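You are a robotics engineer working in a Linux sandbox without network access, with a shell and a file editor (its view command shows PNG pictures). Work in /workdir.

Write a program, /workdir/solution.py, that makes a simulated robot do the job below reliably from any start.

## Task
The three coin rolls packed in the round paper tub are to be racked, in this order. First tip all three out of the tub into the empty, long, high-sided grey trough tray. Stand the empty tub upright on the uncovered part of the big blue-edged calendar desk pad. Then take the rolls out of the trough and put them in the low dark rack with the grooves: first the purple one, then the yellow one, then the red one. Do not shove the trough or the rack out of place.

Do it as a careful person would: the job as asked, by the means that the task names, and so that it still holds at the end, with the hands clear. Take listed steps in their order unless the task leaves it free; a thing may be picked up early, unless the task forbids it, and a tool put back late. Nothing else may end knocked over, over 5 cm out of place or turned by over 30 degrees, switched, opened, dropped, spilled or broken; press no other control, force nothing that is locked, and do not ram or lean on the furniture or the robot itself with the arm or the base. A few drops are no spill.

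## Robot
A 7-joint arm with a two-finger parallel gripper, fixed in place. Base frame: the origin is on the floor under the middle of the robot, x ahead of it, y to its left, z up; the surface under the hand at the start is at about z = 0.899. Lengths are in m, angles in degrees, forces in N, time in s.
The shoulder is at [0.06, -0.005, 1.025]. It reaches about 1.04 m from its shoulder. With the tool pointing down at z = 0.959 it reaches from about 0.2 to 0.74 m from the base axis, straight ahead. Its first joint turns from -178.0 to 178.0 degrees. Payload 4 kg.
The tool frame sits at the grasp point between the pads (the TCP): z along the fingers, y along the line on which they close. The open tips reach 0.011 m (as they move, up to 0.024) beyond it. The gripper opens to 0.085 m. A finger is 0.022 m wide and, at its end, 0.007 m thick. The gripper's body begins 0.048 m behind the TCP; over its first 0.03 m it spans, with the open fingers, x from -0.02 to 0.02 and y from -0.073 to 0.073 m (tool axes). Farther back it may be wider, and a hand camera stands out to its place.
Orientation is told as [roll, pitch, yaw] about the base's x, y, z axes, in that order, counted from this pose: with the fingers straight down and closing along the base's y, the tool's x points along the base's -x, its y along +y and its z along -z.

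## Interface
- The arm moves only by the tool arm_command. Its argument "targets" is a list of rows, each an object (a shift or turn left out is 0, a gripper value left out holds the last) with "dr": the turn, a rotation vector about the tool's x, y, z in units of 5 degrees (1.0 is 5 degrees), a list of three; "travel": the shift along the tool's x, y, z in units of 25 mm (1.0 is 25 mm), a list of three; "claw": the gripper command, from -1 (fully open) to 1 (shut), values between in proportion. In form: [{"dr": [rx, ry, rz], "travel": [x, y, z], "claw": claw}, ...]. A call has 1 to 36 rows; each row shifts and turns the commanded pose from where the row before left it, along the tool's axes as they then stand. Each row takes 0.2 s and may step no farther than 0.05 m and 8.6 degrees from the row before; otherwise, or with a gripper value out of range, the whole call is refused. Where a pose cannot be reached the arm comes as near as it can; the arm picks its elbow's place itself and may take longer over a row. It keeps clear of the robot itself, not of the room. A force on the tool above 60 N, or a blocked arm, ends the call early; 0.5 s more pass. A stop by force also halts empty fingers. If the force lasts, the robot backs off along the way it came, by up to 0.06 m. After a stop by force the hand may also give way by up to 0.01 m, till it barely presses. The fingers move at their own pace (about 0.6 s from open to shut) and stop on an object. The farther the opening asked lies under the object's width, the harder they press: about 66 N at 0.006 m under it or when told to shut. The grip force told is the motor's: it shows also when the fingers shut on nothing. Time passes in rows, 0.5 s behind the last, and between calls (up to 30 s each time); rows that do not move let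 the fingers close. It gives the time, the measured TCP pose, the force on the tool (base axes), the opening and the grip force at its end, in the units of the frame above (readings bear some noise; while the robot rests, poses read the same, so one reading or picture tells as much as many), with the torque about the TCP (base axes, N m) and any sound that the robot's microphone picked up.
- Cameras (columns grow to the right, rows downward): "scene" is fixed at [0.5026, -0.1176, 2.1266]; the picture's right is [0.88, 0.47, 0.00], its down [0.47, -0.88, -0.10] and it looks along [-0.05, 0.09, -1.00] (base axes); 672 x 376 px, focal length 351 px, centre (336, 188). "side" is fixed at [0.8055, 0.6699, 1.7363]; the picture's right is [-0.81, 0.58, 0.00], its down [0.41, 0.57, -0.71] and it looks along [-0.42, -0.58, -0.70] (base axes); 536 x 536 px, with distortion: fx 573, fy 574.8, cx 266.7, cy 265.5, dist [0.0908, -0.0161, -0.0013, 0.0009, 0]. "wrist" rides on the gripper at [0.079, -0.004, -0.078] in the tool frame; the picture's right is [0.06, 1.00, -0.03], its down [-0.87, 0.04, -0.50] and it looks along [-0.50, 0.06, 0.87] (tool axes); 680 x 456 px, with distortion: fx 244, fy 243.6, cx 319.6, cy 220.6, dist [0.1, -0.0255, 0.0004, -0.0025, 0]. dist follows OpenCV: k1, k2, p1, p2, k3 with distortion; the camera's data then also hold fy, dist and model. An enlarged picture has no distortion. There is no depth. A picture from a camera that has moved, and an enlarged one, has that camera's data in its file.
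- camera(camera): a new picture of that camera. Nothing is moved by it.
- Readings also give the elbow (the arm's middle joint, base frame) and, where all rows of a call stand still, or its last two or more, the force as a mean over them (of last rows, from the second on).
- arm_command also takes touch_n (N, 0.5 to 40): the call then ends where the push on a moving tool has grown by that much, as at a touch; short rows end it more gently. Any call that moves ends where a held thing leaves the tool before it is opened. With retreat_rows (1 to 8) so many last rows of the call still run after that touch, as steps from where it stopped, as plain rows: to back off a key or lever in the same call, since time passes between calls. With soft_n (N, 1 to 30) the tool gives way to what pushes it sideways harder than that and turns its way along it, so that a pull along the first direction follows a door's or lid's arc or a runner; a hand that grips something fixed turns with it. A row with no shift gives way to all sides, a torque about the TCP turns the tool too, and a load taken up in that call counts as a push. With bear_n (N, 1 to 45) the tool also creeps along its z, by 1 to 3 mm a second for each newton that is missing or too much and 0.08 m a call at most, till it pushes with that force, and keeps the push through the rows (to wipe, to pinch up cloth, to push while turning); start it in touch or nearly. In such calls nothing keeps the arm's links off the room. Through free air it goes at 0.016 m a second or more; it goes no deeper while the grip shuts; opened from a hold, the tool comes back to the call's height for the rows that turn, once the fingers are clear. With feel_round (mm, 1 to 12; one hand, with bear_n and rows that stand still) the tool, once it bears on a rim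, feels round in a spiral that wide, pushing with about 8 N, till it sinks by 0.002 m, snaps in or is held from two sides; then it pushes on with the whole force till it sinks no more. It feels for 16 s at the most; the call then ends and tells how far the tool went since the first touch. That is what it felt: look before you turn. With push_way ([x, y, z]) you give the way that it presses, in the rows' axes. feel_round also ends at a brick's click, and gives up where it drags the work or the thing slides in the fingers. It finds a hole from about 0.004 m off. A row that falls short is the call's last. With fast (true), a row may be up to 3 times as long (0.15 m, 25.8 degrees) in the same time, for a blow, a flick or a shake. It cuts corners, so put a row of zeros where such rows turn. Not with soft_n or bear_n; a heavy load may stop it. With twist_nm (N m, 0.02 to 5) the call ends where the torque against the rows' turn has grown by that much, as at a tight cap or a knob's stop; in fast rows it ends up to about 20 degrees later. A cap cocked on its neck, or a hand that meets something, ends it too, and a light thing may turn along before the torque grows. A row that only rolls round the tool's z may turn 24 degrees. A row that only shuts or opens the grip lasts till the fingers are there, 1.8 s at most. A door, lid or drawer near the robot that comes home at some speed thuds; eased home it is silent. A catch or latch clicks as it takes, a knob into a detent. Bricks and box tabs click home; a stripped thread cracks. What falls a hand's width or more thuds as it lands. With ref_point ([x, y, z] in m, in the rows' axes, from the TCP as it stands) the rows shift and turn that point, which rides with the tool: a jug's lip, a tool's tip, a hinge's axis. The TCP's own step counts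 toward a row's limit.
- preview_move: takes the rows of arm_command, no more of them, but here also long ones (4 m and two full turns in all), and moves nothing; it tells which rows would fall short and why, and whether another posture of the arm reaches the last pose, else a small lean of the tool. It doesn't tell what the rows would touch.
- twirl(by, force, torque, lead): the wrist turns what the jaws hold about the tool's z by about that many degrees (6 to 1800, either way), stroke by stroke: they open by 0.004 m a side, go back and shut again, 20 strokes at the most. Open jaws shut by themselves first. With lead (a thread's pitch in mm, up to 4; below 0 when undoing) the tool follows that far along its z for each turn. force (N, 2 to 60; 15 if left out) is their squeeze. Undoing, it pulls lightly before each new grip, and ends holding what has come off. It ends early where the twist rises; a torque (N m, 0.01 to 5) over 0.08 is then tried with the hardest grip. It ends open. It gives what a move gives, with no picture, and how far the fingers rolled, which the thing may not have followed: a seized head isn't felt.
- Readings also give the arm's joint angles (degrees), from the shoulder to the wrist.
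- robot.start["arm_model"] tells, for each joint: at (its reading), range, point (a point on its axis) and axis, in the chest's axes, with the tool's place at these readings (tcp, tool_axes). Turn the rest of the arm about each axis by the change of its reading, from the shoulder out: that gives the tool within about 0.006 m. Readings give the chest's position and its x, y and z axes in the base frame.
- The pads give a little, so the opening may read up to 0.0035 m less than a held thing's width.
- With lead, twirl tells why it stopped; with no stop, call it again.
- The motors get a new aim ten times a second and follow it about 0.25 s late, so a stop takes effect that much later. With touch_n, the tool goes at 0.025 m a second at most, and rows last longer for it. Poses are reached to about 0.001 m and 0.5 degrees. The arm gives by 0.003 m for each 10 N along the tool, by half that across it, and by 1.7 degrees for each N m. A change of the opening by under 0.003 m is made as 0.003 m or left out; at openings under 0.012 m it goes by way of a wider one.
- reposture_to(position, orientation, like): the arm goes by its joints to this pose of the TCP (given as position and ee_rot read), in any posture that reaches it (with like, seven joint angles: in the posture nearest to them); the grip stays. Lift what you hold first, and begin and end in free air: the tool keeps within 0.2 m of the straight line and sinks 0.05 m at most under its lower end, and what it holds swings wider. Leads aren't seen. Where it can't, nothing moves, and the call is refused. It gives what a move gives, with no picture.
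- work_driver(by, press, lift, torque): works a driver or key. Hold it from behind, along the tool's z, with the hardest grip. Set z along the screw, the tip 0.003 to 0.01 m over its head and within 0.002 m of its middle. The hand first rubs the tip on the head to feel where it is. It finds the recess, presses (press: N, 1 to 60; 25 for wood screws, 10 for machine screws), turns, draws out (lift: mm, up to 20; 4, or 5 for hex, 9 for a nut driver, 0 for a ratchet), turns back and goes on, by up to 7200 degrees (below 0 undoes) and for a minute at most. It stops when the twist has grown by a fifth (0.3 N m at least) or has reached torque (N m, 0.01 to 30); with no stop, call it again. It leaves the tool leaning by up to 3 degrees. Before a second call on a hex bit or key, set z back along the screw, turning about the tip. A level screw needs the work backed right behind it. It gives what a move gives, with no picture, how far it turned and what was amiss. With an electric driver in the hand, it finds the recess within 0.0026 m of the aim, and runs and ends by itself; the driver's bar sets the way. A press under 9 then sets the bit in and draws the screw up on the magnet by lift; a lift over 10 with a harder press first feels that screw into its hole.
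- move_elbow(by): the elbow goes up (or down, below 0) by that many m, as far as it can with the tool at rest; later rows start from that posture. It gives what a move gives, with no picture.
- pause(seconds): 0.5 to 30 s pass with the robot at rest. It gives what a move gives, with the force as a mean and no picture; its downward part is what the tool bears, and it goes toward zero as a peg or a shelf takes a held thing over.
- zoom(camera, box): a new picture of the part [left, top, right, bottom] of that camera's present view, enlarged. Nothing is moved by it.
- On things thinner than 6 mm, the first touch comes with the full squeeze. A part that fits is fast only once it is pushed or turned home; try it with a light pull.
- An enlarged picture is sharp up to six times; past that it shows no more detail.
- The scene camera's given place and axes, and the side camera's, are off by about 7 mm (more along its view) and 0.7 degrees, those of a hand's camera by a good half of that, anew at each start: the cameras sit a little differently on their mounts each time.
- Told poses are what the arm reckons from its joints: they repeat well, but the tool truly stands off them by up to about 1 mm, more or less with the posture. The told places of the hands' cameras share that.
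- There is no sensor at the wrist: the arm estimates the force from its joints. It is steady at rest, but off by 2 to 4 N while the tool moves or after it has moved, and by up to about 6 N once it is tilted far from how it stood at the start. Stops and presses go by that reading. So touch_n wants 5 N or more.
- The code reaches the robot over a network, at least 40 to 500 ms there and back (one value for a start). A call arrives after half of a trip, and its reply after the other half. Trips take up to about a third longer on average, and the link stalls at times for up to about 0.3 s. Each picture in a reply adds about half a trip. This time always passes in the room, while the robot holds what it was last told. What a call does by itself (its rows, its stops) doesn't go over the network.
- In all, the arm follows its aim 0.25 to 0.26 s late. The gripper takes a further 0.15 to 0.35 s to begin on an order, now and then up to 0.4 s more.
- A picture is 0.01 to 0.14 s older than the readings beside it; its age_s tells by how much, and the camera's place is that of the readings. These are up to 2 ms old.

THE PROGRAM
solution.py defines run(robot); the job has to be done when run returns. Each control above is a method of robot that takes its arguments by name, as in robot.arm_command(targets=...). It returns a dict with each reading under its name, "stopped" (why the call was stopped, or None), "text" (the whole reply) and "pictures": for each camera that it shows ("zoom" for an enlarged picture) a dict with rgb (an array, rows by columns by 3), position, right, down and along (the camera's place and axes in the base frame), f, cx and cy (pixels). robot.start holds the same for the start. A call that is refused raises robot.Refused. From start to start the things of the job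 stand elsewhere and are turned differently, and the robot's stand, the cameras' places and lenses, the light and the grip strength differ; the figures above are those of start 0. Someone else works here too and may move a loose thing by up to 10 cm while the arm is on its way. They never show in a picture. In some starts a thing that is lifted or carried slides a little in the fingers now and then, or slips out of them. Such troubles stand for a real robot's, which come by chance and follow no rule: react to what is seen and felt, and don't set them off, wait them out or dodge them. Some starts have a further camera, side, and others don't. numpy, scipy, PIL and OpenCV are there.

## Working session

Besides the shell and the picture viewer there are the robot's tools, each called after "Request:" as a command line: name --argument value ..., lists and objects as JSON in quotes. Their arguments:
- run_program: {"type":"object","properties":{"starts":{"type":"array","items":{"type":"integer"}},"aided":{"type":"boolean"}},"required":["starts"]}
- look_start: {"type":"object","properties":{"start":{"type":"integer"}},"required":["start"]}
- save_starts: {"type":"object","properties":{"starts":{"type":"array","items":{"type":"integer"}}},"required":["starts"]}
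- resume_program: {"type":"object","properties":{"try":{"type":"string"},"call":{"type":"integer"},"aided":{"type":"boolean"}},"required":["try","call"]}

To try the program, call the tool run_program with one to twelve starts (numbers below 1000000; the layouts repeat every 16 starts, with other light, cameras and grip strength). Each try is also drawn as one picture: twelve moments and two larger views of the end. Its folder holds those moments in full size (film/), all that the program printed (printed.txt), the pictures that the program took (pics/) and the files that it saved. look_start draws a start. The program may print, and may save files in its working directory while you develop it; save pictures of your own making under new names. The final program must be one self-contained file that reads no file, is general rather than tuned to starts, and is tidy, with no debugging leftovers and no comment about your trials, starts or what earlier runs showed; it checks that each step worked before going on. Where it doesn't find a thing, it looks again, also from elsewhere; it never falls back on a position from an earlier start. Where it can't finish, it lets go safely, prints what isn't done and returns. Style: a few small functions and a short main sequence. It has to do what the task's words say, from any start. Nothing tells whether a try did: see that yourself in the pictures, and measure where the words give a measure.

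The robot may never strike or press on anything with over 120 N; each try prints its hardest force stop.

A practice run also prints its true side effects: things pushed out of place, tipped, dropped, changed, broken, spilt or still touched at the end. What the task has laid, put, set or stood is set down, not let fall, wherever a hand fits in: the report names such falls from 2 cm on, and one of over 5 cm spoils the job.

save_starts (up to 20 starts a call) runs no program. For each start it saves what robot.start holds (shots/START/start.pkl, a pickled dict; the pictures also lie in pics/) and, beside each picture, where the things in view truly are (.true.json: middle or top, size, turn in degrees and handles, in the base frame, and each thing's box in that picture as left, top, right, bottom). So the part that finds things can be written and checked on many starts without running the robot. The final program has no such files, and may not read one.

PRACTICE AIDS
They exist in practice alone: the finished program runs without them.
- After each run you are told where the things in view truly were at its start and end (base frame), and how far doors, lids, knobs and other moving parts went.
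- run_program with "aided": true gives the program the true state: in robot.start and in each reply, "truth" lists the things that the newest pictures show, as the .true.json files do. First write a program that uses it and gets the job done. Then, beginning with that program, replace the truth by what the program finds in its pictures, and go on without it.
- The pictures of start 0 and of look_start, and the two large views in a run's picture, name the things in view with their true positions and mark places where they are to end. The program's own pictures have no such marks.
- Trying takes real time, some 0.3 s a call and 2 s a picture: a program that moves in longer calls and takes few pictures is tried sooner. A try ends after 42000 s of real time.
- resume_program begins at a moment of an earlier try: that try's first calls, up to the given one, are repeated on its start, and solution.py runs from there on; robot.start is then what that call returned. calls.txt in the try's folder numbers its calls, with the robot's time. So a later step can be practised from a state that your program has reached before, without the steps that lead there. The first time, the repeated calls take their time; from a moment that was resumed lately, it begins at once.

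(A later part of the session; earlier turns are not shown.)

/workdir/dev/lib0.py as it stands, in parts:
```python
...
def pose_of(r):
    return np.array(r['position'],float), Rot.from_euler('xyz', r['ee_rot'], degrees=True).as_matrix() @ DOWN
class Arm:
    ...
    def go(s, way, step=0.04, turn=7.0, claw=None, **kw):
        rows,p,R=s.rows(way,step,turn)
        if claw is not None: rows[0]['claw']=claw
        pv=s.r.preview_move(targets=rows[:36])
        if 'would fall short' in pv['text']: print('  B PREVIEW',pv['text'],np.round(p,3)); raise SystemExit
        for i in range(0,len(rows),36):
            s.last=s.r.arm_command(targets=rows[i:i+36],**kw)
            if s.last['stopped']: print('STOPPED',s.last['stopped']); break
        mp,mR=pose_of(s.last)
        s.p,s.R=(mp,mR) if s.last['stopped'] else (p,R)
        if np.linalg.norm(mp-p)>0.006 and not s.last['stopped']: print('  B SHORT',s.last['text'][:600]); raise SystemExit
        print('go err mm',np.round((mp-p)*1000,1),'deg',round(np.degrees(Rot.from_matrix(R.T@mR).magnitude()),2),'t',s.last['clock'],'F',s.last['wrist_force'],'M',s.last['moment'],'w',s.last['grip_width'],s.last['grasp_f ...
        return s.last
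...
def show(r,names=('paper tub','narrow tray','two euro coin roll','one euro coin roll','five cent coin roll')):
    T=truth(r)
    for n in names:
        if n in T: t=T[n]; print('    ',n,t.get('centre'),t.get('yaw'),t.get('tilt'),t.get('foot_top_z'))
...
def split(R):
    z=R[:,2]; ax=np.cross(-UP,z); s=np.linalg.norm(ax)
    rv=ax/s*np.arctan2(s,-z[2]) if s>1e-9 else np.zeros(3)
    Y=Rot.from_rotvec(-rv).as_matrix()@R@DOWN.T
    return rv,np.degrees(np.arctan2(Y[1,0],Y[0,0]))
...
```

View /tmp/m.png

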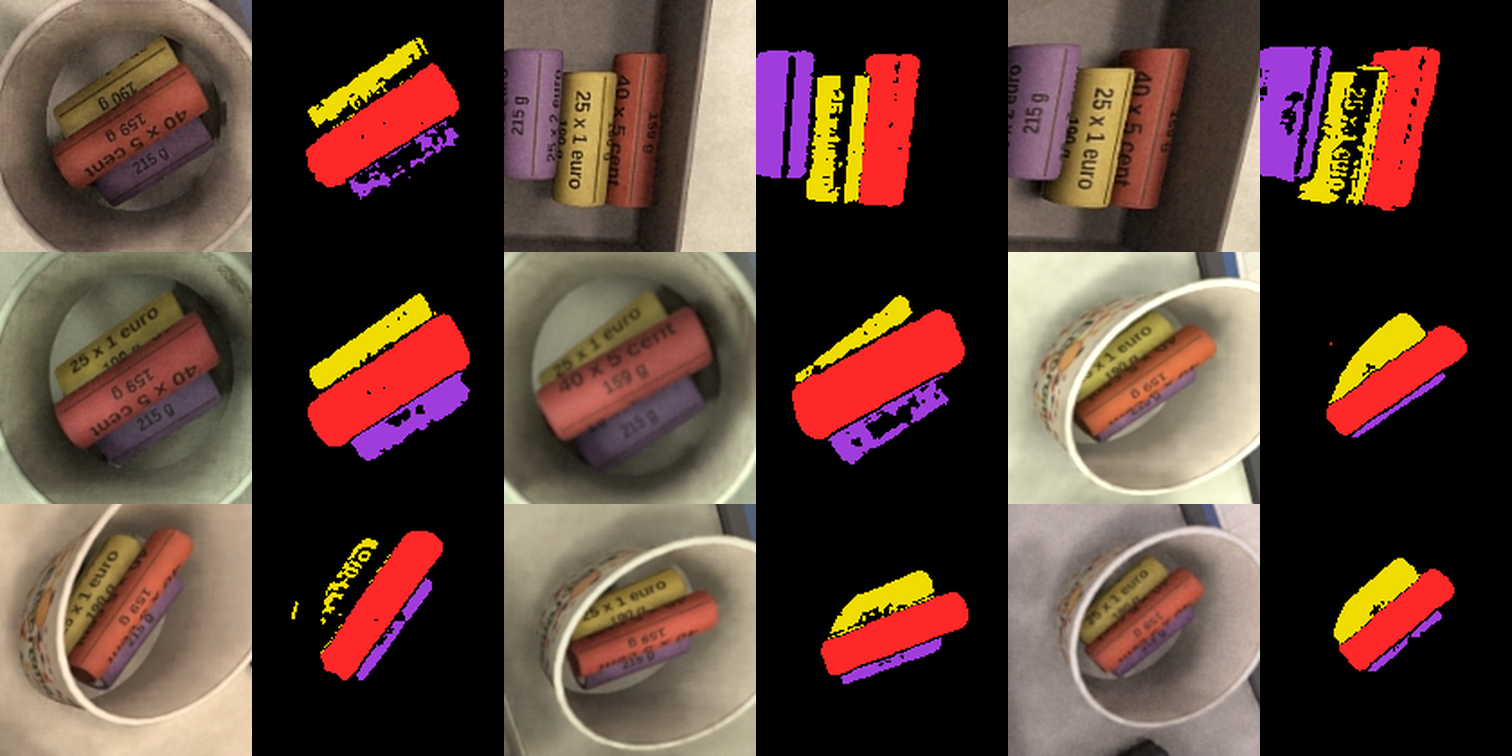

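```bash
cd /workdir/dev; cat > main.py <<'E'
"""Tip three coin rolls from a tub into a trough, stand the tub on the desk pad, rack the rolls.

Lengths are in metres and angles in degrees. A pose is (position, rotation matrix) of the tool.
"""
import itertools
from collections import namedtuple

import cv2
import numpy as np
from scipy.ndimage import gaussian_filter
from scipy.optimize import least_squares
from scipy.spatial.transform import Rotation as Rot

Thing = namedtuple("Thing", "name length width height")
Kind = namedtuple("Kind", "name length radius hues saturation")
Place = namedtuple("Place", "foot yaw")
Roll = namedtuple("Roll", "kind centre axis")
Grasp = namedtuple("Grasp", "pose opening width endwise held")

TUB = Thing("tub", 0.100, 0.100, 0.069)
TROUGH = Thing("trough", 0.300, 0.142, 0.049)
RACK = Thing("rack", 0.300, 0.125, 0.018)
KINDS = (Kind("purple", 0.057, 0.0130, (-120, -35), 0.11),
         Kind("yellow", 0.060, 0.0117, (32, 80), 0.22),
         Kind("red", 0.069, 0.0107, (-30, 30), 0.28))
WALL, FLOOR, PAD, RIB, GROOVE = 0.003, 0.004, 0.003, 0.012, 0.037
ROUGH_COUNTER = 0.9
UP = np.array([0.0, 0.0, 1.0])
SHOULDER = np.array([0.06, 0.0, 0.0])
DOWN = np.diag([-1.0, 1.0, -1.0])
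CELL = 0.003


class Trouble(Exception):
    """A step of the job cannot be done."""


# ---------------------------------------------------------------- geometry

def heading(angle):
    return np.array([np.cos(np.radians(angle)), np.sin(np.radians(angle)), 0.0])


def bearing(v):
    return np.degrees(np.arctan2(v[1], v[0]))


def wrap(angle, low=-180, span=360):
    return (angle - low) % span + low


def turn(axis, angle):
    return Rot.from_rotvec(angle * np.asarray(axis, float), degrees=True).as_matrix()


def at_height(p, z):
    return np.array([p[0], p[1], z])


def apart(a, b):
    return np.linalg.norm((a - b)[..., :2], axis=-1)


def raised(pose, by):
    return pose[0] + by * UP, pose[1]


def local(points, place):
    return (points - place.foot) @ turn(UP, place.yaw)


def polar(pose):
    """Azimuth, radius, height, wrist angle and lean (a rotation vector) of a pose."""
    p, R = pose
    axis = np.cross(-UP, R[:, 2])
    lean = axis * np.arctan2(np.linalg.norm(axis), -R[2, 2]) / (np.linalg.norm(axis) + 1e-12)
    yaw = bearing((Rot.from_rotvec(-lean).as_matrix() @ R @ DOWN)[:, 0])
    azimuth = bearing(p - SHOULDER)
    return np.r_[azimuth, apart(p, SHOULDER), p[2], wrap(yaw - azimuth + 180), lean]


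def arc(start, goal):
    """Poses that swing round the robot from start to goal without winding up the wrist."""
    a, b = polar(start), polar(goal)
    count = int(max(abs(b[0] - a[0]) / 15, abs(b[3] - a[3]) / 45)) + 1
    return [(at_height(SHOULDER + radius * heading(azimuth), z),
             Rot.from_rotvec(lean).as_matrix() @ turn(UP, azimuth + wrist - 180) @ DOWN)
            for azimuth, radius, z, wrist, *lean in np.linspace(a, b, count + 1)[1:]]


# ---------------------------------------------------------------- the arm

class Arm:
    """Moves the tool through poses in the base frame."""

    def __init__(self, robot):
        self.robot, self.reply = robot, robot.start
        self.pose = self.measured()

    def measured(self):
        rotation = Rot.from_euler("xyz", self.reply["ee_rot"], degrees=True).as_matrix()
        return np.array(self.reply["position"]), rotation @ DOWN

    def rows(self, way, step, angle):
        (p, R), rows = self.pose, []
        for q, Q in way:
            spin = Rot.from_matrix(R.T @ Q).as_rotvec(degrees=True)
            count = int(max(np.linalg.norm(q - p) / step, np.linalg.norm(spin) / angle)) + 1
            for _ in range(count):
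                rows.append({"dr": (spin / count / 5).tolist(),
                             "travel": (R.T @ (q - p) / count / 0.025).tolist()})
                R = R @ turn(spin, 1 / count)
            p, R = q, Q
        return rows

    def reaches(self, way):
        return "fall short" not in self.robot.preview_move(targets=self.rows(way, 9, 999))["text"]

    def follow(self, way, step=0.035, angle=7, **options):
        """Go through the poses; tells whether the last one was reached."""
        rows = self.rows(way, step, angle)
        for i in range(0, len(rows), 36):
            self.reply = self.robot.arm_command(targets=rows[i:i + 36], **options)
            if self.reply["stopped"]:
                break
        arrived = not self.reply["stopped"] and np.linalg.norm(self.measured()[0] - way[-1][0]) < 0.006
        self.pose = way[-1] if arrived else self.measured()
        return arrived

    def feel(self, pose):
        """Go gently to the pose or to the first touch; tells how far short of it the tool is."""
        self.follow([pose], step=0.01, touch_n=8)
        return np.linalg.norm(self.pose[0] - pose[0])

    def rise(self, z):
        if self.pose[0][2] < z - 0.002:
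            self.follow([raised(self.pose, z - self.pose[0][2])], step=0.02)

    def fly(self, pose):
        """Take the empty hand through free air to the pose, arriving with the elbow up."""
        return self.swing(pose) or (self.reaches(arc(self.pose, pose))
                                    and self.follow(arc(self.pose, pose))
                                    and (self.swing(pose) or True))

    def swing(self, pose):
        azimuth, _, _, wrist = polar(pose)[:4]
        try:
            self.reply = self.robot.reposture_to(
                position=pose[0].tolist(), like=[azimuth, 20, 0, 80, 0, 90, wrist],
                orientation=Rot.from_matrix(pose[1] @ DOWN).as_euler("xyz", degrees=True).tolist())
        except self.robot.Refused:
            return False
        self.pose = self.measured()
        return not self.reply["stopped"]

    def grip(self, width):
        claw = float(np.clip(1 - width / 0.0425, -1, 1))
        self.reply = self.robot.arm_command(targets=[{"claw": claw}])
        return self.reply["grip_width"]


# ---------------------------------------------------------------- pictures

class View:
    """A picture with its camera; mount is a shift and a turn that correct the camera's data."""

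    def __init__(self, picture, mount=np.zeros(6), on_hand=True):
        axes = np.array([picture["right"], picture["down"], picture["along"]]).T
        self.picture, self.on_hand = picture, on_hand
        self.origin = np.array(picture["position"]) + axes @ mount[:3]
        self.axes = axes @ Rot.from_rotvec(mount[3:]).as_matrix()
        self.lens = np.array([[picture["f"], 0, picture["cx"]],
                              [0, picture.get("fy", picture["f"]), picture["cy"]], [0, 0, 1.0]])
        self.dist = np.array(picture.get("dist", np.zeros(5)), float)

    def image(self):
        return np.log(self.picture["rgb"].astype(np.float32) + 12)

    def sample(self, points):
        """Log colours at a 2D array of points; NaN outside the picture and behind the fingers."""
        x, y, depth = np.moveaxis((points - self.origin) @ self.axes, -1, 0)
        x, y = x / depth, y / depth
        k1, k2, p1, p2, _ = self.dist
        r = x * x + y * y
        u = x * (1 + k1 * r + k2 * r * r) + 2 * p1 * x * y + p2 * (r + 2 * x * x)
        v = y * (1 + k1 * r + k2 * r * r) + 2 * p2 * x * y + p1 * (r + 2 * y * y)
        hidden = (depth < 0) | (r > 3) | (self.on_hand & (y > 0.27))
        u = np.where(hidden, -9, u * self.lens[0, 0] + self.lens[0, 2]).astype(np.float32)
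        v = np.where(hidden, -9, v * self.lens[1, 1] + self.lens[1, 2]).astype(np.float32)
        return cv2.remap(self.image(), u, v, cv2.INTER_LINEAR, borderValue=(np.nan,) * 3)

    def flat(self, points):
        """Coordinates of points in the ideal picture of focal length 1."""
        inner = (points - self.origin) @ self.axes
        return inner[:, :2] / inner[:, 2:]

    def on_plane(self, flat, z):
        rays = np.c_[flat, np.ones(len(flat))] @ self.axes.T
        return self.origin + rays * ((z - self.origin[2]) / rays[:, 2])[:, None]


def appearance(image):
    """Brightness, hue and saturation of log colours, all relative to the light surfaces."""
    light = image.mean(-1)
    tint = image - light[..., None]
    usable = image.max(-1) < np.log(262)
    level = np.percentile(light[usable], 75)
    red, green, blue = np.moveaxis(tint - np.median(tint[usable & (light > level - 0.3)], axis=0), -1, 0)
    a, b = 0.816 * (red - (green + blue) / 2), 0.707 * (green - blue)
    return light - level, np.degrees(np.arctan2(b, a)), np.hypot(a, b)


def top_view(views, centre, half, cell=CELL):
    """A level grid of points round centre and the log colours that the views show there."""
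    xs, ys = (np.arange(-h, h, cell) for h in half)
    points = centre + np.stack(np.meshgrid(xs, ys, [0.0], indexing="ij"), -1)[:, :, 0]
    image = views[0].sample(points)
    for view in views[1:]:
        image = np.where(np.isnan(image), view.sample(points), image)
    return points, image


def blur(image, sigma):
    return cv2.GaussianBlur(np.nan_to_num(image).astype(np.float32), (0, 0), sigma)


def blobs(mask):
    """The connected parts of a mask, as arrays of (row, column), largest first."""
    count, labels, stats, _ = cv2.connectedComponentsWithStats(mask.astype(np.uint8))
    order = 1 + np.argsort(-stats[1:count, cv2.CC_STAT_AREA])
    return [np.argwhere(labels == i) for i in order[:10] if stats[i, cv2.CC_STAT_AREA] > 20]


def outline(thing):
    """Points on a thing's rim and their outward normals, about the middle of its foot."""
    if thing is TUB:
        normals = np.array([heading(a) for a in range(0, 360, 3)])
        return normals * thing.width / 2, normals
    half = np.array([thing.length, thing.width]) / 2 - (0.001 if thing is TROUGH else 0)
    sides = [(half[k % 2] * heading(90 * k) + t * heading(90 * k + 90), heading(90 * k))
             for k in range(4) for t in np.arange(0.005 - half[1 - k % 2], half[1 - k % 2] - 0.004, CELL)]
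    return tuple(np.array(part) for part in zip(*sides))


def search(thing, views, centre, half, avoid=()):
    """The best match of a thing's outline and inside near centre: its score and its place."""
    points, image = top_view(views, centre + thing.height * UP, half)
    light, hue, saturation = appearance(image)
    gx, gy = np.gradient(cv2.GaussianBlur(light, (0, 0), 0.6))
    power = gx * gx + gy * gy + 0.02 ** 2
    straight, slanted = blur((gx * gx - gy * gy) / power, 0.8), blur(2 * gx * gy / power, 0.8)
    around = 0.4 * ((light > -0.35) & (saturation < 0.2))
    if thing is TUB:
        inside = 0.3 * sum(np.minimum(8 * blur(coloured(kind, hue, saturation), 3), 1) for kind in KINDS)
    elif thing is RACK:
        inside = 0.6 * ((light < -0.6) & (saturation < 0.2))
    else:
        inside = 0.6 * ((light > -0.9) & (saturation < 0.15)) - 0.5 * np.hypot(straight, slanted)
    allowed = np.all([np.isfinite(light)] + [apart(points, p) > 0.06 for p in avoid], axis=0)
    size = int(np.hypot(thing.length, thing.width) / 2 / CELL) + 7

    def gather(field, offsets, weights=1.0):
        kernel = np.zeros((2 * size + 1,) * 2, np.float32)
        np.add.at(kernel, tuple(np.round(offsets[:, :2] / CELL).astype(int).T + size), weights)
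        return cv2.filter2D(field.astype(np.float32), -1, kernel / len(offsets), borderType=cv2.BORDER_CONSTANT)

    matches = []
    for yaw in [0] if thing is TUB else range(0, 180, 4):
        rim, normals = (part @ turn(UP, yaw).T for part in outline(thing))
        nx, ny, _ = normals.T
        score = allowed * (gather(straight, rim, nx * nx - ny * ny) + gather(slanted, rim, 2 * nx * ny)
                           + gather(inside, np.vstack([0.15 * rim, 0.35 * rim, 0.55 * rim]))
                           + gather(around, rim + 0.015 * normals))
        best = np.unravel_index(score.argmax(), score.shape)
        matches.append((score[best], Place(at_height(points[best], centre[2]), yaw)))
    return max(matches, key=lambda match: match[0])


def refine(thing, view, place):
    """Fit a thing's outline to the picture's edges: the place, and the share of it that fits."""
    for reach in (0.012, 0.007, 0.004):
        rim, normals = (part @ turn(UP, place.yaw).T for part in outline(thing))
        facing_away = ((view.origin - place.foot - rim) * normals).sum(1) < 0
        points = place.foot + rim + np.outer(facing_away | (thing is TUB), thing.height * UP)
        offsets = np.arange(-reach, reach, 0.0004)
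        profiles = view.sample(points[:, None] + offsets[:, None] * normals[:, None]).mean(-1)
        slopes = np.nan_to_num(np.abs(gaussian_filter(profiles, 1.5, order=(0, 1), mode="nearest")))
        found = offsets[(slopes * (1 - 0.5 * (offsets / reach) ** 2)).argmax(1)]
        seen = slopes.max(1) > 0.005
        effects = np.c_[normals[:, :2], np.cross(rim, normals)[:, 2]]
        fit = least_squares(lambda x: np.r_[(effects @ x - found) * seen, 0.01 * x], np.zeros(3),
                            loss="cauchy", f_scale=reach / 3)
        place = Place(place.foot + np.r_[fit.x[:2], 0], place.yaw + np.degrees(fit.x[2]))
    return place, np.mean(seen & (np.abs(fit.fun[:-3]) < 0.0025))


def bare_pad_spot(views, centre, half):
    """A roomy point of the light, bare area that borders on a long blue stripe, or None."""
    points, image = top_view(views, centre, half)
    light, hue, saturation = appearance(image)
    bare = (blur(np.nan_to_num(light, nan=-2), 1) > -0.3) & (saturation < 0.2)
    room = cv2.distanceTransform(np.pad(bare, 1).astype(np.uint8), cv2.DIST_L2, 5)[1:-1, 1:-1] * CELL
    for stripe in blobs((saturation > 0.25) & (hue > -175) & (hue < -115)):
        short, long = sorted(cv2.minAreaRect(stripe.astype(np.float32))[1])
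        if long * CELL < 0.1 or long < 3 * short:
            continue
        for area in blobs(room > 0.07):
            if np.linalg.norm(area[::5, None] - stripe[::5], axis=-1).min() * CELL < 0.11:
                free = points[tuple(area.T)]
                return free[np.argmax(np.minimum(room[tuple(area.T)], 0.1) - 0.2 * apart(free, free.mean(0)))]
    return None


def calibrate(pictures, spot):
    """The height of the printed surface round spot and the hand camera's mount, or None."""
    features = []
    for view in map(View, pictures):
        points, image = top_view([view], spot, (0.16, 0.16), 0.0007)
        detail = image.mean(-1) - cv2.GaussianBlur(image.mean(-1), (0, 0), 6)
        keys, marks = cv2.SIFT_create(2500, contrastThreshold=0.02).detectAndCompute(
            np.clip(128 + 400 * np.nan_to_num(detail), 0, 255).astype(np.uint8), None)
        if len(keys) < 20:
            return None
        where = points[0, 0] + 0.0007 * np.array([(key.pt[1], key.pt[0], 0) for key in keys])
        features.append((where, marks, view.flat(where)))
    pairs = []
    for (i, a), (j, b) in itertools.combinations(enumerate(features), 2):
        near = (apart(a[0][:, None], b[0]) < 0.035).astype(np.uint8)
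        matches = [m[0] for m in cv2.BFMatcher().knnMatch(a[1], b[1], 2, mask=near)
                   if len(m) == 2 and m[0].distance < 0.7 * m[1].distance]
        pairs.append((i, a[2][[m.queryIdx for m in matches]], j, b[2][[m.trainIdx for m in matches]]))

    def misfit(x):
        views = [View(picture, x[1:]) for picture in pictures]
        gaps = [views[i].on_plane(a, x[0]) - views[j].on_plane(b, x[0]) for i, a, j, b in pairs]
        return np.r_[1000 * np.vstack(gaps)[:, :2].ravel(), x[1:4] / 0.003, x[4:] / 0.004]

    x = np.r_[spot[2], np.zeros(6)]
    for scale in (5, 1.5, 0.6):
        fit = least_squares(misfit, x, loss="cauchy", f_scale=scale, x_scale=1e-3)
        x = fit.x
    agreeing = (np.abs(fit.fun[:-6]).reshape(-1, 2).max(1, initial=0) < 1).sum()
    return (x[0], x[1:]) if agreeing >= 40 else None


def coloured(kind, hue, saturation):
    return (saturation > kind.saturation) & (hue > kind.hues[0]) & (hue < kind.hues[1])


def patches(kind, view):
    """The areas of a picture that have a roll's colour, as flat coordinates."""
    _, hue, saturation = appearance(blur(view.image(), 0.8))
    mask = cv2.morphologyEx(coloured(kind, hue, saturation).astype(np.uint8), cv2.MORPH_OPEN, np.ones((3, 3)))
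    mask = cv2.morphologyEx(mask, cv2.MORPH_CLOSE, np.ones((5, 5)))
    return [cv2.undistortPoints(blob[:, None, ::-1].astype(float), view.lens, view.dist)[:, 0]
            for blob in blobs(mask) if len(blob) > 80]


def long_axis(points):
    return np.linalg.svd(points - points.mean(0), full_matrices=False)[2][0]


def fit_roll(kind, sightings, rest):
    """Fit a cylinder, about rest high, to (view, patch) pairs: the roll and the share that fits."""
    directions = np.array([heading(a)[:2] for a in range(0, 360, 10)]).T
    ring = np.radians(np.arange(0, 360, 6))[:, None]
    extents = [(patch @ directions).max(0) for _, patch in sightings]

    def roll_of(x):
        return Roll(kind, x[:3], heading(x[3]) * np.cos(np.radians(x[4])) + UP * np.sin(np.radians(x[4])))

    def misfit(x):
        _, centre, axis = roll_of(x)
        normals = np.cos(ring) * heading(x[3] + 90) + np.sin(ring) * np.cross(axis, heading(x[3] + 90))
        gaps = []
        for (view, _), extent in zip(sightings, extents):
            front = kind.radius * normals[normals @ (view.origin - centre) > 0]
            ends = centre + np.vstack([front + axis * kind.length / 2, front - axis * kind.length / 2])
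            gaps.append((extent - (view.flat(ends) @ directions).max(0)) * ((centre - view.origin) @ view.axes[:, 2]))
        gaps = 1000 * np.concatenate(gaps)
        return np.r_[np.where(gaps < 0, 0.6, 1.0) * gaps, (x[2] - rest) / 0.003, x[4] / 4]

    view, patch = sightings[0]
    seen = view.on_plane(patch, rest + kind.radius / 2)
    x = np.r_[at_height(seen.mean(0), rest), bearing(long_axis(seen)), 0]
    for scale in (3, 1):
        fit = least_squares(misfit, x, loss="cauchy", f_scale=scale, x_scale=[1e-3] * 3 + [2, 2])
        x = fit.x
    return roll_of(x), np.mean(np.abs(fit.fun[:-2]) < 1.5)


# ---------------------------------------------------------------- the workplace

class Workplace:
    """The arm, its cameras and what they have found."""

    def __init__(self, robot):
        self.robot, self.arm = robot, Arm(robot)
        self.counter, self.mount, self.places = ROUGH_COUNTER, np.zeros(6), {}
        p, R = self.arm.pose
        self.camera = R.T @ (robot.start["pictures"]["wrist"]["position"] - p)

    def view(self, camera="wrist"):
        picture = self.robot.camera(camera=camera)["pictures"][camera]
        return View(picture, self.mount) if camera == "wrist" else View(picture, on_hand=False)

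    def look(self, target, yaw, distance=0.22, slant=0):
        """A hand picture of target, from above or slanting along yaw, or as nearly so as can be."""
        self.arm.rise(self.counter + 0.11)
        outward = np.cross(heading(bearing(target - SHOULDER)), UP)
        for lean, side in itertools.product((0, 12, 24, 36), (0, 180)):
            frame = turn(outward, lean) @ turn(UP, yaw + side) @ turn([0, -1, 0], slant)
            R = frame @ DOWN @ turn([0, 1, 0], 12)
            if self.arm.fly((target + distance * frame[:, 2] - R @ self.camera, R)):
                return self.view()
        raise Trouble("the hand camera cannot get over the place to be looked at")

    def overviews(self):
        """Sets of views that cover the counter, each from somewhere else, with the area covered."""
        area = np.array([0.45, 0.0, self.counter]), (0.4, 0.85)
        yield [self.view("scene")], *area
        yield [self.look(at_height(SHOULDER + 0.48 * heading(azimuth), self.counter), azimuth - 180, 0.34)
               for azimuth in (50, 15, -20, -55)], *area
        yield [self.view("scene")], *area

    def guesses(self, thing):
        """Likely places of a thing: where it last was, then the best matches in overviews."""
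        if thing in self.places:
            yield self.places[thing]
        for views, centre, half in self.overviews():
            avoid = [search(RACK, views, centre, half)[1].foot] if thing is TROUGH else []
            for _ in range(2):
                place = search(thing, views, centre, half, avoid)[1]
                avoid.append(place.foot)
                yield place

    def spot(self, thing, view, near):
        """Note where a hand picture shows the thing, close to near; tells whether it does."""
        score, place = search(thing, [view], at_height(near, self.counter), (0.12 + thing.length / 2,) * 2)
        place, share = refine(thing, view, place)
        found = score > 1.0 and share > 0.4
        if found:
            self.places[thing] = place
        return found

    def locate(self, thing):
        """Find a thing from close above; gives the picture."""
        for guess in self.guesses(thing):
            for _ in range(3):
                azimuth = bearing(guess.foot - SHOULDER)
                yaw = azimuth - 50 if thing is TUB else wrap(guess.yaw + 90, azimuth - 270, 180)
                view = self.look(guess.foot + thing.height * UP, yaw, 0.19 if thing is TUB else 0.22)
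                if not self.spot(thing, view, guess.foot):
                    break
                if apart(self.places[thing].foot, guess.foot) < 0.04:
                    return view
                guess = self.places[thing]
        raise Trouble(f"the {thing.name} was not found")

    def survey_pad(self):
        """Find a bare spot of the desk pad; its print gives the height and the camera's mount."""
        for views, centre, half in self.overviews():
            spot = bare_pad_spot(views, centre, half)
            if spot is None:
                continue
            azimuth = bearing(spot - SHOULDER)
            result = calibrate([self.look(spot, azimuth + side, 0.25, slant).picture
                                for side, slant in ((-215, -5), (-130, 20), (-45, 35))], spot)
            if result:
                self.counter, self.mount = result[0] - PAD, result[1]
                return at_height(spot, result[0])
        raise Trouble("the desk pad was not found")

    def holder(self, point):
        """The tray that a point lies over, or None."""
        for tray in (TROUGH, RACK):
            if tray in self.places and beyond(tray, self.places[tray], point) < 0:
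                return tray
        return None

    def sighting(self, kind, view, near, within):
        """The largest patch of a roll's colour that lies within some distance of near, or None."""
        for patch in patches(kind, view):
            if apart(view.on_plane(patch, self.counter + 0.02).mean(0), near) < within:
                return view, patch
        return None

    def rolls_in(self, tray, view):
        """The rolls that a picture shows in a tray, each with its sighting."""
        found = {}
        for kind in KINDS:
            for patch in patches(kind, view):
                if self.holder(view.on_plane(patch, self.counter + 0.02).mean(0)) is tray:
                    roll, _ = fit_roll(kind, [(view, patch)], self.counter + FLOOR + kind.radius)
                    found[kind] = roll, (view, patch)
                    break
        return found

    def clearance(self, points, target, rolls=()):
        """How far points stay from the counter, trays and rolls, coming down beside target."""
        gaps = [points[:, 2] - self.counter - (FLOOR if self.holder(target) else 0)]
        for tray in {TROUGH, RACK} & set(self.places):
            along, _, height = local(points, self.places[tray]).T
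            out = beyond(tray, self.places[tray], points)
            gaps.append(np.maximum(-out - WALL if self.holder(target) is tray else out, height - tray.height))
            if tray is RACK and self.holder(target) is RACK:
                gaps.append(np.maximum(np.abs(wrap(along, -GROOVE / 2, GROOVE)) - WALL / 2, height - RIB))
        for kind, centre, axis in rolls:
            along = (points - centre) @ axis
            off = points - centre - np.outer(along, axis)
            off[:, 2] = np.maximum(off[:, 2], 0)
            gaps.append(np.maximum(np.abs(along) - kind.length / 2, np.linalg.norm(off, axis=1) - kind.radius))
        return np.min(gaps)


def beyond(tray, place, points):
    """How far points lie outside a tray's outline (negative inside)."""
    return (np.abs(local(points, place)[..., :2]) - [tray.length / 2, tray.width / 2]).max(-1)


# ---------------------------------------------------------------- the hand's shape

def fingertip(width):
    """How far the fingertips reach beyond the TCP at an opening."""
    return np.sqrt(0.0575 ** 2 - (width / 2 - 0.0057) ** 2) - 0.033


def fingers(width):
    sections = [(0, 0.0075, 0.011)] + [(back, 0.0145, 0.011) for back in (0.007, 0.015, 0.023, 0.031, 0.039)]
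    sections += [(0.043, 0.023, 0.0195), (0.05, 0.034, 0.0195)]
    return np.array([(x * half, side * (width / 2 + y * thick), fingertip(width) - back)
                     for back, thick, half in sections
                     for x in (-1, -0.5, 0, 0.5, 1) for y in (0, 0.5, 1) for side in (-1, 1)])


HAND_BODY = np.vstack([list(itertools.product(*box)) for box in (
    ((-0.02, 0.02), (-0.073, 0.073), (-0.048, -0.078)),
    ((0.07, 0.11), (-0.022, 0.022), (-0.078, -0.118)),
    ((-0.05, 0.04), (-0.045, 0.045), (-0.078, -0.115)),
    ((-0.05, 0.09), (-0.045, 0.045), (-0.15, -0.3)))])


def placed(points, pose):
    return points @ pose[1].T + pose[0]


# ---------------------------------------------------------------- the tub

def rim_pinch(back, slant):
    """The tool's pose that pinches the tub's wall, in the frame of its rim (x towards the lip)."""
    tangent, outward = heading(-back), heading(-back - 90)
    up_wall = turn(tangent, 7) @ UP
    z = turn(np.cross(tangent, up_wall), slant) @ -up_wall
    x = np.cross(np.cross(up_wall, tangent), z)
    corner = 0.049 * outward - 0.022 * up_wall + 0.001 * tangent
    return corner - 0.011 * x - fingertip(0) * z, np.c_[x, np.cross(z, x), z]


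def holding(pinch, rim, rotation):
    """The tool's pose when the pinched tub has its rim's middle at rim, turned by rotation."""
    return rim + rotation @ pinch[0], rotation @ pinch[1]


def pouring_way(work, pinch, direction):
    """Poses that tip the tub over its lip, as low in the trough as is clear of the walls."""
    trough = work.places[TROUGH]
    lengthwise = abs(wrap(direction - trough.yaw, -90, 180)) < 45
    offsets = (0.045, 0.045, 0.02, -0.02) if lengthwise else (0.0, -0.005, -0.012, -0.02)
    shell = np.array([(0.0515 - 0.16 * depth) * heading(a) - depth * UP
                      for a in range(0, 360, 10) for depth in np.linspace(0, TUB.height, 12)])
    way = []
    for tilt in (0, 20, 40, 60, 72, 82, 90, 97, 105, 115):
        rotation = turn(UP, direction) @ turn([0, 1, 0], tilt)
        lip = trough.foot + heading(direction) * np.interp(tilt, (0, 85, 100, 115), offsets)
        for height in np.arange(np.interp(tilt, (0, 30, 60, 82), (0.13, 0.105, 0.065, 0.025)), 0.2, 0.002):
            rim = lip + height * UP - 0.0515 * rotation[:, 0]
            pose = holding(pinch, rim, rotation)
            solid = np.vstack([placed(shell, (rim, rotation)), placed(np.vstack([fingers(0), HAND_BODY]), pose)])
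            if work.clearance(solid, trough.foot) > 0.007:
                break
        way.append(pose)
    return way


def packing_direction(work, view):
    """The bearing of the rolls that lie in the tub."""
    total = 0j
    for kind in KINDS:
        sighting = work.sighting(kind, view, work.places[TUB].foot, 0.045)
        if sighting:
            seen = view.on_plane(sighting[1], work.counter + 0.03)
            total += np.sqrt(len(seen)) * np.exp(2j * np.radians(bearing(long_axis(seen))))
    return np.degrees(np.angle(total)) / 2


def tip_tub(work, spot):
    arm = work.arm
    work.locate(TROUGH)
    view = work.locate(TUB)
    azimuth = bearing(work.places[TUB].foot - SHOULDER)
    facing = turn(UP, wrap(packing_direction(work, view) + 90, azimuth - 110, 180))
    pinch = rim_pinch(35, 40)
    arm.grip(0.021)
    pose = holding(pinch, work.places[TUB].foot + TUB.height * UP, facing)
    arm.fly(raised(pose, 0.08))
    work.spot(TUB, work.view(), work.places[TUB].foot)
    pose = holding(pinch, work.places[TUB].foot + TUB.height * UP, facing)
    direction = wrap(work.places[TROUGH].yaw, -150, 90)
    pour = pouring_way(work, pinch, direction)
    lifted = raised(pose, 0.061)
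    if not arm.reaches([pose, lifted] + arc(lifted, pour[0]) + pour[1:]):
        raise Trouble("the tub cannot be tipped from here")
    entry = pose[0] + 0.04 * (turn(facing @ heading(-35), 7) @ UP), pose[1]
    arm.follow([entry])
    if arm.feel(pose) > 0.004:
        return False
    arm.grip(0)
    if not (arm.follow([lifted], step=0.015) and arm.follow(arc(lifted, pour[0]), step=0.025, angle=6)
            and arm.follow(pour[1:6], angle=5) and arm.follow(pour[6:], step=0.008, angle=1.5)):
        return False
    back = [raised(pour[-1], 0.04), raised(pour[3], 0.04), pour[0]]
    stand = holding(pinch, spot + TUB.height * UP, turn(UP, bearing(spot - SHOULDER) - 45))
    if not arm.follow(back + arc(pour[0], raised(stand, 0.06)) + [raised(stand, 0.025)]):
        return False
    arm.feel(raised(stand, -0.004))
    arm.grip(0.018)
    arm.follow([raised(arm.pose, 0.05)], step=0.015)
    return True


# ---------------------------------------------------------------- the rolls

def frames(axis, endwise, leans):
    """Tool rotations that close on a roll's ends or sides, each with its lean about the roll."""
    down = axis * axis[2] - UP
    for sign, lean in itertools.product((1, -1), leans):
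        z = turn(axis, lean) @ down / np.linalg.norm(down)
        y = sign * (axis if endwise else np.cross(axis, z))
        yield np.c_[np.cross(y, z), y, z], lean


def awkwardness(work, pose):
    """A cost for hanging the hand's body low over the counter or winding the wrist to its end."""
    low = work.counter + 0.1 - placed(HAND_BODY, pose)[:, 2].min()
    return 0.02 * max(low, 0) + 1e-4 * max(abs(polar(pose)[3]) - 150, 0)


def grasps(work, roll, rolls):
    """The grasps of a roll that are clear of everything else, best first."""
    others = [other for other in rolls if other.kind is not roll.kind]
    options = []
    for endwise, leans, shifts in ((True, (0, -8, 8, -16, 16, -26, 26), (0, -0.003, 0.003, -0.006, 0.006)),
                                   (False, (0, -12, 12), (0, -0.01, 0.01))):
        width = roll.kind.length if endwise else 2 * roll.kind.radius
        closed = fingers(width)
        for play, slide in ((0.007, 0), (0.004, 0), (0.005, -0.002), (0.005, 0.002)):
            hand = np.vstack([fingers(width + 2 * play), closed, HAND_BODY])
            for (R, lean), shift, depth in itertools.product(frames(roll.axis, endwise, leans), shifts, (0.006, 0.003)):
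                held = np.array([shift, 0, fingertip(width) - depth])
                pose = roll.centre - R @ held + slide * R[:, 1], R
                gap = work.clearance(placed(hand, pose), roll.centre, others)
                if gap > 0.0005:
                    merit = (min(gap, 0.004) + 0.3 * (play - abs(slide) + depth) + 0.001 * endwise
                             - 0.1 * abs(shift) - 3e-5 * abs(lean) - awkwardness(work, pose))
                    options.append((merit, Grasp(pose, width + 2 * play, width, endwise, held)))
    return [grasp for _, grasp in sorted(options, key=lambda option: -option[0])]


def groove_poses(work, kind, grasp, racked):
    """Tool poses that lay the held roll in a free groove, best first."""
    rack, options = work.places[RACK], []
    hand = np.vstack([fingers(grasp.width), fingers(grasp.width + 0.01), HAND_BODY])
    for offset in GROOVE * (np.arange(8) - 3.5):
        centre = rack.foot + offset * heading(rack.yaw) + (FLOOR + kind.radius) * UP
        if any(apart(roll.centre, centre) < 0.03 for roll in racked):
            continue
        need = np.clip(apart(centre, SHOULDER) - 0.62, 0, 1) * 250
        outward = heading(bearing(centre - SHOULDER))
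        for R, lean in frames(heading(rack.yaw + 90), grasp.endwise, (0, -12, 12, -24, 24, -36, 36)):
            pose = centre - R @ grasp.held, R
            gap = work.clearance(placed(hand, pose), centre, racked)
            if gap > -0.006:
                merit = (min(gap, 0.003) - 0.01 * abs(offset) - 0.01 * apart(centre, SHOULDER)
                         - 1e-4 * abs(np.degrees(np.arcsin(R[:, 2] @ outward)) - need) - 3e-5 * abs(lean)
                         - 1e-5 * abs(polar(pose)[3] - polar(grasp.pose)[3]) - awkwardness(work, pose))
                options.append((merit, pose))
    return [pose for _, pose in sorted(options, key=lambda option: -option[0])]


def carrying_way(work, start, goal):
    """From start up over the trough's wall and round to a little above goal."""
    level = work.counter + 0.075
    over_start, over_goal = (raised(pose, level - pose[0][2]) for pose in (start, goal))
    return [over_start] + arc(over_start, over_goal) + [raised(goal, 0.025)]


def rack_roll(work, kind, racked):
    arm = work.arm
    seen = work.rolls_in(TROUGH, work.locate(TROUGH))
    if kind not in seen:
        raise Trouble(f"the {kind.name} roll is not in the trough")
    options = grasps(work, seen[kind][0], [roll for roll, _ in seen.values()])
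    if not options:
        raise Trouble(f"the {kind.name} roll cannot be grasped")
    first = options[0]
    arm.grip(first.opening)
    arm.fly(raised(first.pose, 0.09))
    view, rolls = work.view(), {}
    for other, (roll, sighting) in seen.items():
        second = work.sighting(other, view, roll.centre, 0.03)
        rolls[other] = fit_roll(other, [sighting, second], work.counter + FLOOR + other.radius)[0] if second else roll
    grasp = next(g for g in grasps(work, rolls[kind], list(rolls.values())) if g.pose[1][:, 1] @ first.pose[1][:, 1] > 0.9)
    for goal in groove_poses(work, kind, grasp, racked)[:25]:
        if arm.reaches([grasp.pose] + carrying_way(work, grasp.pose, goal) + [goal]):
            break
    else:
        raise Trouble("no groove is within reach")
    arm.grip(grasp.opening)
    arm.follow([raised(grasp.pose, 0.055)])
    if arm.feel(grasp.pose) > 0.004 or abs(arm.grip(0) - grasp.width) > 0.005:
        arm.grip(grasp.opening)
        return False
    way = carrying_way(work, arm.pose, goal)
    if not (arm.follow(way[:1], step=0.015) and arm.follow(way[1:], step=0.03)):
        return False
    work.spot(RACK, work.view(), work.places[RACK].foot)
    arm.feel(raised(goal, -0.002))
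    arm.grip(grasp.width + 0.01)
    return True


def run(robot):
    work = Workplace(robot)
    try:
        spot = work.survey_pad()
        if not any(tip_tub(work, spot) for _ in range(1)):
            raise Trouble("not tipped")
        work.spot(TUB, work.look(spot + TUB.height * UP, bearing(spot - SHOULDER) - 50, 0.19), spot)
        racked = work.rolls_in(RACK, work.locate(RACK))
        for kind in KINDS:
            for _ in range(2):
                rack_roll(work, kind, [roll for roll, _ in racked.values()])
                racked = work.rolls_in(RACK, work.locate(RACK))
                if kind in racked:
                    break
    except Trouble as trouble:
        print("Not done:", trouble)
E
cat > hooks.py <<'E'


# ================= development hooks (not part of the final program) =================
import pickle as _pk, time as _time, traceback as _tb
_log=open('log.txt','w'); _T={}; _S=[]; _clock=[0]
_N={'tub':'paper tub','trough':'narrow tray','rack':'coin roll tray','purple':'two euro coin roll','yellow':'one euro coin roll','red':'five cent coin roll'}
np.set_printoptions(precision=1,suppress=True,linewidth=200)
def L(*a): _log.write('%5.1f '%_clock[0]+' '.join(str(x) for x in a)+'\n'); _log.flush()
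_print=print
def print(*a): L('PRINT',*a); _print(*a)
class _Proxy:
    def __init__(s,r): s._r=r; s.start=r.start; s.Refused=r.Refused; s.n=0; s.note(r.start,'start')
    def note(s,r,name):
        _clock[0]=r.get('clock',_clock[0]) if hasattr(r,'get') else _clock[0]
        for t in r.get('truth') or []:
            o=_T.get(t['name'])
            if o and t['name'] in _N.values() and 'centre' in o and np.linalg.norm(np.array(o['centre'])-t['centre'])>0.004:
                L('    moved',[k for k in _N if _N[k]==t['name']][0],o['centre'],'->',t['centre'],'yaw',t['yaw'],'tilt',t['tilt']) if (t['name'] in ('narrow tray','coin roll tray') or name!='arm_command' or s.w>0.07 or 'left' in str(r.get('stopped'))) else None
            _T[t['name']]=t
        s.w=r.get('grip_width',getattr(s,'w',0))
    def __getattr__(s,name):
        f=getattr(s._r,name)
        def g(**k):
            s.n+=1
            try: r=f(**k)
            except s.Refused as e:
                L('  #%d refused'%s.n,name,str(e)[:80]); raise
            s.note(r,name)
            if name=='camera':
                _S.append(dict(n=s.n,cam=k['camera'],pic=r['pictures'][k['camera']],truth=dict(_T),clock=_clock[0]))
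                L('  #%d picture %d'%(s.n,len(_S)-1),k['camera'])
            elif name=='preview_move':
                if 'fall short' in r['text']: L('  #%d preview'%s.n,r['text'][17:130])
            elif 'joint angles' in r:
                snd=[l for l in r['text'].split('\n') if 'sound' in l]
                L('  #%d'%s.n,name[:6],len(k.get('targets',[])),r['position'],'q',np.round(r['joint angles']).astype(int).tolist(),'w',r['grip_width'],'F',r['wrist_force'],('STOP '+r['stopped']) if r['stopped'] else '',*snd)
            return r
        return g
def _hook(name,show):
    f=globals()[name]
    def g(*a,**k):
        r=f(*a,**k)
        try: show(r,*a,**k)
        except Exception as e: L('hook',name,repr(e))
        return r
    globals()[name]=g
def _perr(thing,p):
    t=_T.get(_N[thing.name])
    if not t: return np.round(p.foot,3),round(p.yaw)
    return 'err',1000*(p.foot[:2]-t['centre'][:2]),round(wrap(p.yaw-t['yaw']-(90 if thing is TROUGH else 0),-90,180),1) if thing is not TUB else ''
def _rerr(r):
    t=_T.get(_N[r.kind.name])
    if not t: return np.round(r.centre,3),round(bearing(r.axis))
    return 'err',1000*(r.centre-t['centre']),round(wrap(bearing(r.axis)-t['yaw'],-90,180),1),'pitch',round(np.degrees(np.arcsin(r.axis[2])))
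_hook('search',lambda r,thing,*a,**k:L('E search',thing.name,'%.2f'%r[0],*_perr(thing,r[1])))
_hook('refine',lambda r,thing,*a,**k:L('E refine',thing.name,'%.2f'%r[1],*_perr(thing,r[0])))
_hook('fit_roll',lambda r,kind,s,*a,**k:L('E roll',kind.name,len(s),'%.2f'%r[1],*_rerr(r[0])))
_hook('calibrate',lambda r,*a:L('E calib',r and (round(1000*(r[0]-PAD-_T['narrow tray']['foot_top_z'][0]),1) if _T else r[0],r[1]*[1e3,1e3,1e3,57,57,57])))
_hook('bare_pad_spot',lambda r,*a:L('E spot',r is not None and np.round(r,3).tolist(),_T.get('desk pad',{}).get('top')))
def _gshow(r,work,roll,rolls):
    g=r[0] if r else None
    L('E grasps',roll.kind.name,len(r),g and ('end' if g.endwise else 'side','open %.0f'%(1000*(g.opening-g.width)),'held',1000*g.held,'lean %.0f'%np.degrees(np.arccos(min(1,-g.pose[1][2,2]))),'wrist %.0f'%polar(g.pose)[3]),
      'in trough',[(o.kind.name[0],np.round(1000*local(o.centre,work.places[TROUGH])).astype(int).tolist(),round(wrap(bearing(o.axis)-work.places[TROUGH].yaw,0,180))) for o in rolls])
_hook('grasps',_gshow)
_run=run
def run(robot):
    t0=_time.time()
    try: _run(_Proxy(robot))
    except Exception: L('CRASH',_tb.format_exc())
    for k,n in _N.items():
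        if n in _T: L('END',k,_T[n]['centre'],_T[n]['yaw'],_T[n]['tilt'])
    L('real',round(_time.time()-t0))
    _pk.dump(_S,open('shots.pkl','wb'))
E
cat > mk.sh <<'E'
cat /workdir/dev/main.py /workdir/dev/hooks.py > /workdir/solution.py
E
sh mk.sh; python3 - <<'E'
import main as M, numpy as np
from lib0 import pinch
np.set_printoptions(precision=4,suppress=True)
print(pinch(np.zeros(3),-35,40,7,0.022)[:2]); print(M.rim_pinch(35,40)); print(M.fingertip(0),M.fingertip(0.085))
E
rm -f log.txt
```

```text
(array([-0.0334, -0.0369,  0.0034]), array([[-0.5826,  0.5693,  0.5801],
       [ 0.5036,  0.813 , -0.2922],
       [-0.638 ,  0.1219, -0.7603]]))
(array([-0.0334, -0.037 ,  0.0036]), array([[-0.5826,  0.5693,  0.5801],
       [ 0.5036,  0.813 , -0.2922],
       [-0.638 ,  0.1219, -0.7603]]))
0.0242167807552994 0.011181557238286656
```

Request:
run_program --starts '[16]' --aided true

```text
start 16: the program ran to its end; ended at 25 s after 10 calls; force stops 0; side effects: none; picture: runs/015_start16/film.png
truly, at the start (base frame, m): paper tub middle [0.472, 0.217, 0.934], turned -92.0 degrees; narrow tray middle [0.402, 0.0, 0.924], turned 16.0 degrees; desk pad top [0.463, 0.399, 0.902], turned -88.0 degrees; two euro coin roll middle [0.487, 0.218, 0.916], turned 94.0 degrees; coin roll tray middle [0.441, -0.396, 0.908], turned 87.0 degrees; one euro coin roll middle [0.457, 0.218, 0.915], turned -87.0 degrees; five cent coin roll middle [0.47, 0.216, 0.933], turned -86.0 degrees; equals key middle [0.584, -0.162, 0.919], slid to -0.0 (shut 0.0, open 0.002); comma key middle [0.583, -0.134, 0.919], slid to -0.0 (shut 0.0, open 0.002); plus key middle [0.585, -0.19, 0.919], slid to -0.0 (shut 0.0, open 0.002); zero key middle [0.582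, -0.106, 0.919], slid to -0.0 (shut 0.0, open 0.002); player card middle [0.558, 0.021, 0.947], turned -99.0 degrees; three key middle [0.61, -0.161, 0.919], slid to -0.0 (shut 0.0, open 0.002); two key middle [0.609, -0.133, 0.919], slid to -0.0 (shut 0.0, open 0.002); minus key middle [0.611, -0.189, 0.919], slid to -0.0 (shut 0.0, open 0.002); one key middle [0.608, -0.105, 0.919], slid to -0.0 (shut 0.0, open 0.002)
truly, at the end (base frame, m): paper tub middle [0.472, 0.217, 0.934], turned -92.0 degrees; narrow tray middle [0.402, 0.0, 0.924], turned 16.0 degrees; desk pad top [0.463, 0.399, 0.902], turned -88.0 degrees; two euro coin roll middle [0.487, 0.218, 0.916], turned 94.0 degrees; coin roll tray middle [0.441, -0.396, 0.908], turned 87.0 degrees; one euro coin roll middle [0.457, 0.218, 0.915], turned -87.0 degrees; five cent coin roll middle [0.47, 0.216, 0.933], turned -86.0 degrees; player card middle [0.558, 0.021, 0.947], turned -99.0 degrees; player card middle [0.594, 0.015, 0.947], turned -99.0 degrees; zero key middle [0.582, -0.106, 0.919], slid to -0.0 (shut 0.0, open 0.002); comma key middle [0.583, -0.134, 0.919], slid to -0.0 (shut 0.0, open 0.002); player card middle [0.629, 0.009, 0.947], turned -99.0 degrees; one key middle [0.608, -0.105, 0.919], slid to -0.0 (shut 0.0, open 0.002); equals key middle [0.584, -0.162, 0.919], slid to -0.0 (shut 0.0, open 0.002); two key middle [0.609, -0.133, 0.919], slid to -0.0 (shut 0.0, open 0.002); card rack middle [0.627, 0.009, 0.912], turned -99.0 degrees
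truly, parts that move: equals key slides from 0 (shut) to 2 (open) mm: -0 at the start, -0 to -0 on the way, -0 at the end; comma key slides from 0 (shut) to 2 (open) mm: -0 at the start, -0 to -0 on the way, -0 at the end; plus key slides from 0 (shut) to 2 (open) mm: -0 at the start, -0 to -0 on the way, -0 at the end; zero key slides from 0 (shut) to 2 (open) mm: -0 at the start, -0 to -0 on the way, -0 at the end; three key slides from 0 (shut) to 2 (open) mm: -0 at the start, -0 to -0 on the way, -0 at the end; two key slides from 0 (shut) to 2 (open) mm: -0 at the start, -0 to -0 on the way, -0 at the end; minus key slides from 0 (shut) to 2 (open) mm: -0 at the start, -0 to -0 on the way, -0 at the end; one key slides from 0 (shut) to 2 (open) mm: -0 at the start, -0 to -0 on the way, -0 at the end
```

```bash
cd /workdir; cut -c1-200 runs/015_start16/log.txt
```

```text
  0.0   #1 picture 0 scene
  0.0 E spot [0.485, 0.389, 0.9] [0.463, 0.399, 0.902]
  5.8   #2 repost 0 [0.4151, 0.3819, 1.0489] q [44, 22, -15, 82, 20, 67, -57] w 0.0853 F [-0.7, 0.6, 0.3] 
  5.8   #3 picture 1 wrist
 12.4   #4 repost 0 [0.4829, 0.3889, 1.0647] q [50, 44, 13, 39, -3, 103, 52] w 0.0853 F [-0.1, 0.3, -1.6] 
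 12.4   #5 picture 2 wrist
 16.6   #6 repost 0 [0.4426, 0.3889, 1.0595] q [56, 23, 0, 79, 21, 67, 114] w 0.0853 F [-2.1, 0.5, 0.6] 
 16.6   #7 picture 3 wrist
 16.6 E calib (np.float64(-2.6), array([ 15.1, -40.6, 246.5,   0. ,  -0. ,  -0. ]))
 16.6   #8 picture 4 scene
 16.6 E search rack 1.89 err [  5. -19.] 1.0
 16.6 E search trough 1.70 err [ 11. -19.] -2.0
 24.9   #9 repost 0 [0.3571, -0.0309, 1.0702] q [-36, -9, -20, 111, -10, 68, 33] w 0.0853 F [-1.1, 0.0, -0.9] 
 24.9   #10 picture 5 wrist
 24.9 CRASH Traceback (most recent call last):
  File "solution.py", line 815, in run
    try: _run(_Proxy(robot))
         ~~~~^^^^^^^^^^^^^^^
  File "solution.py", line 736, in run
    if not any(tip_tub(work, spot) for _ in range(1)):
           ~~~^^^^^^^^^^^^^^^^^^^^^^^^^^^^^^^^^^^^^^^
  File "solution.py", line 736, in <genexpr>
    if not any(tip_tub(work, spot) for _ in range(1)):
               ~~~~~~~^^^^^^^^^^^^
  File "solution.py", line 598, in tip_tub
    work.locate(TROUGH)
    ~~~~~~~~~~~^^^^^^^^
  File "solution.py", line 453, in locate
    if not self.spot(thing, view, guess.foot):
           ~~~~~~~~~^^^^^^^^^^^^^^^^^^^^^^^^^
  File "solution.py", line 439, in spot
    score, place = search(thing, [view], at_height(near, self.counter), (0.12 + thing.length / 2,) * 2)
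                   ~~~~~~^^^^^^^^^^^^^^^^^^^^^^^^^^^^^^^^^^^^^^^^^^^^^^^^^^^^^^^^^^^^^^^^^^^^^^^^^^^^^^
  File "solution.py", line 789, in g
    r=f(*a,**k)
  File "solution.py", line 248, in search
    light, hue, saturation = appearance(image)
                             ~~~~~~~~~~^^^^^^^
  File "solution.py", line 207, in appearance
    level = np.percentile(light[usable], 75)
    return _quantile_unchecked(
        a, q, axis, out, overwrite_input, method, keepdims, weights)
    return _ureduce(a,
                    func=_quantile_ureduce_func,
    ...<5 lines>...
                    overwrite_input=overwrite_input,
                    method=method)
    r = func(a, **kwargs)
    result = _quantile(arr,
                       quantiles=q,
    ...<2 lines>...
                       out=out,
                       weights=wgt)
    slices_having_nans = np.isnan(arr[-1, ...])
                                  ~~~^^^^^^^^^
IndexError: index -1 is out of bounds for axis 0 with size 0

 24.9 END tub [0.472, 0.217, 0.934] -92.0 0
 24.9 END trough [0.402, 0.0, 0.924] 16.0 0
 24.9 END rack [0.441, -0.396, 0.908] 87.0 0
 24.9 END purple [0.487, 0.218, 0.916] 94.0 0
 24.9 END yellow [0.457, 0.218, 0.915] -87.0 0
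 24.9 END red [0.47, 0.216, 0.933] -86.0 5
 24.9 real 30
```

```bash
cd /workdir/dev; python3 - <<'E'
s=open('main.py').read()
s=s.replace("""        gaps = [views[i].on_plane(a, x[0]) - views[j].on_plane(b, x[0]) for i, a, j, b in pairs]
        return np.r_[1000 * np.vstack(gaps)[:, :2].ravel(), x[1:4] / 0.003, x[4:] / 0.004]""",
"""        gaps = [views[j].flat(views[i].on_plane(a, x[0])) - b for i, a, j, b in pairs]
        return np.r_[250 * np.vstack(gaps).ravel(), x[1:4] / 0.003, x[4:] / 0.004]""")
s=s.replace("""            result = calibrate([self.look(spot, azimuth + side, 0.25, slant).picture
                                for side, slant in ((-215, -5), (-130, 20), (-45, 35))], spot)""",
"""            looks = ((-215, 0.05, 0.2, -5), (-130, 0, 0.31, 12), (-45, -0.03, 0.25, 38))
            result = calibrate([self.look(spot + shift * heading(azimuth), azimuth + side, distance, slant).picture
                                for side, shift, distance, slant in looks], spot)""")
open('main.py','w').write(s)
s=open('hooks.py').read()
s=s.replace("L('CRASH',_tb.format_exc())","L('CRASH',' | '.join(l.strip() for l in _tb.format_exc().split('\\n') if 'solution.py' in l or 'Error' in l or 'Stop' in l))")
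open('hooks.py','w').write(s)
E
sh mk.sh
```

```text
(no output)
```

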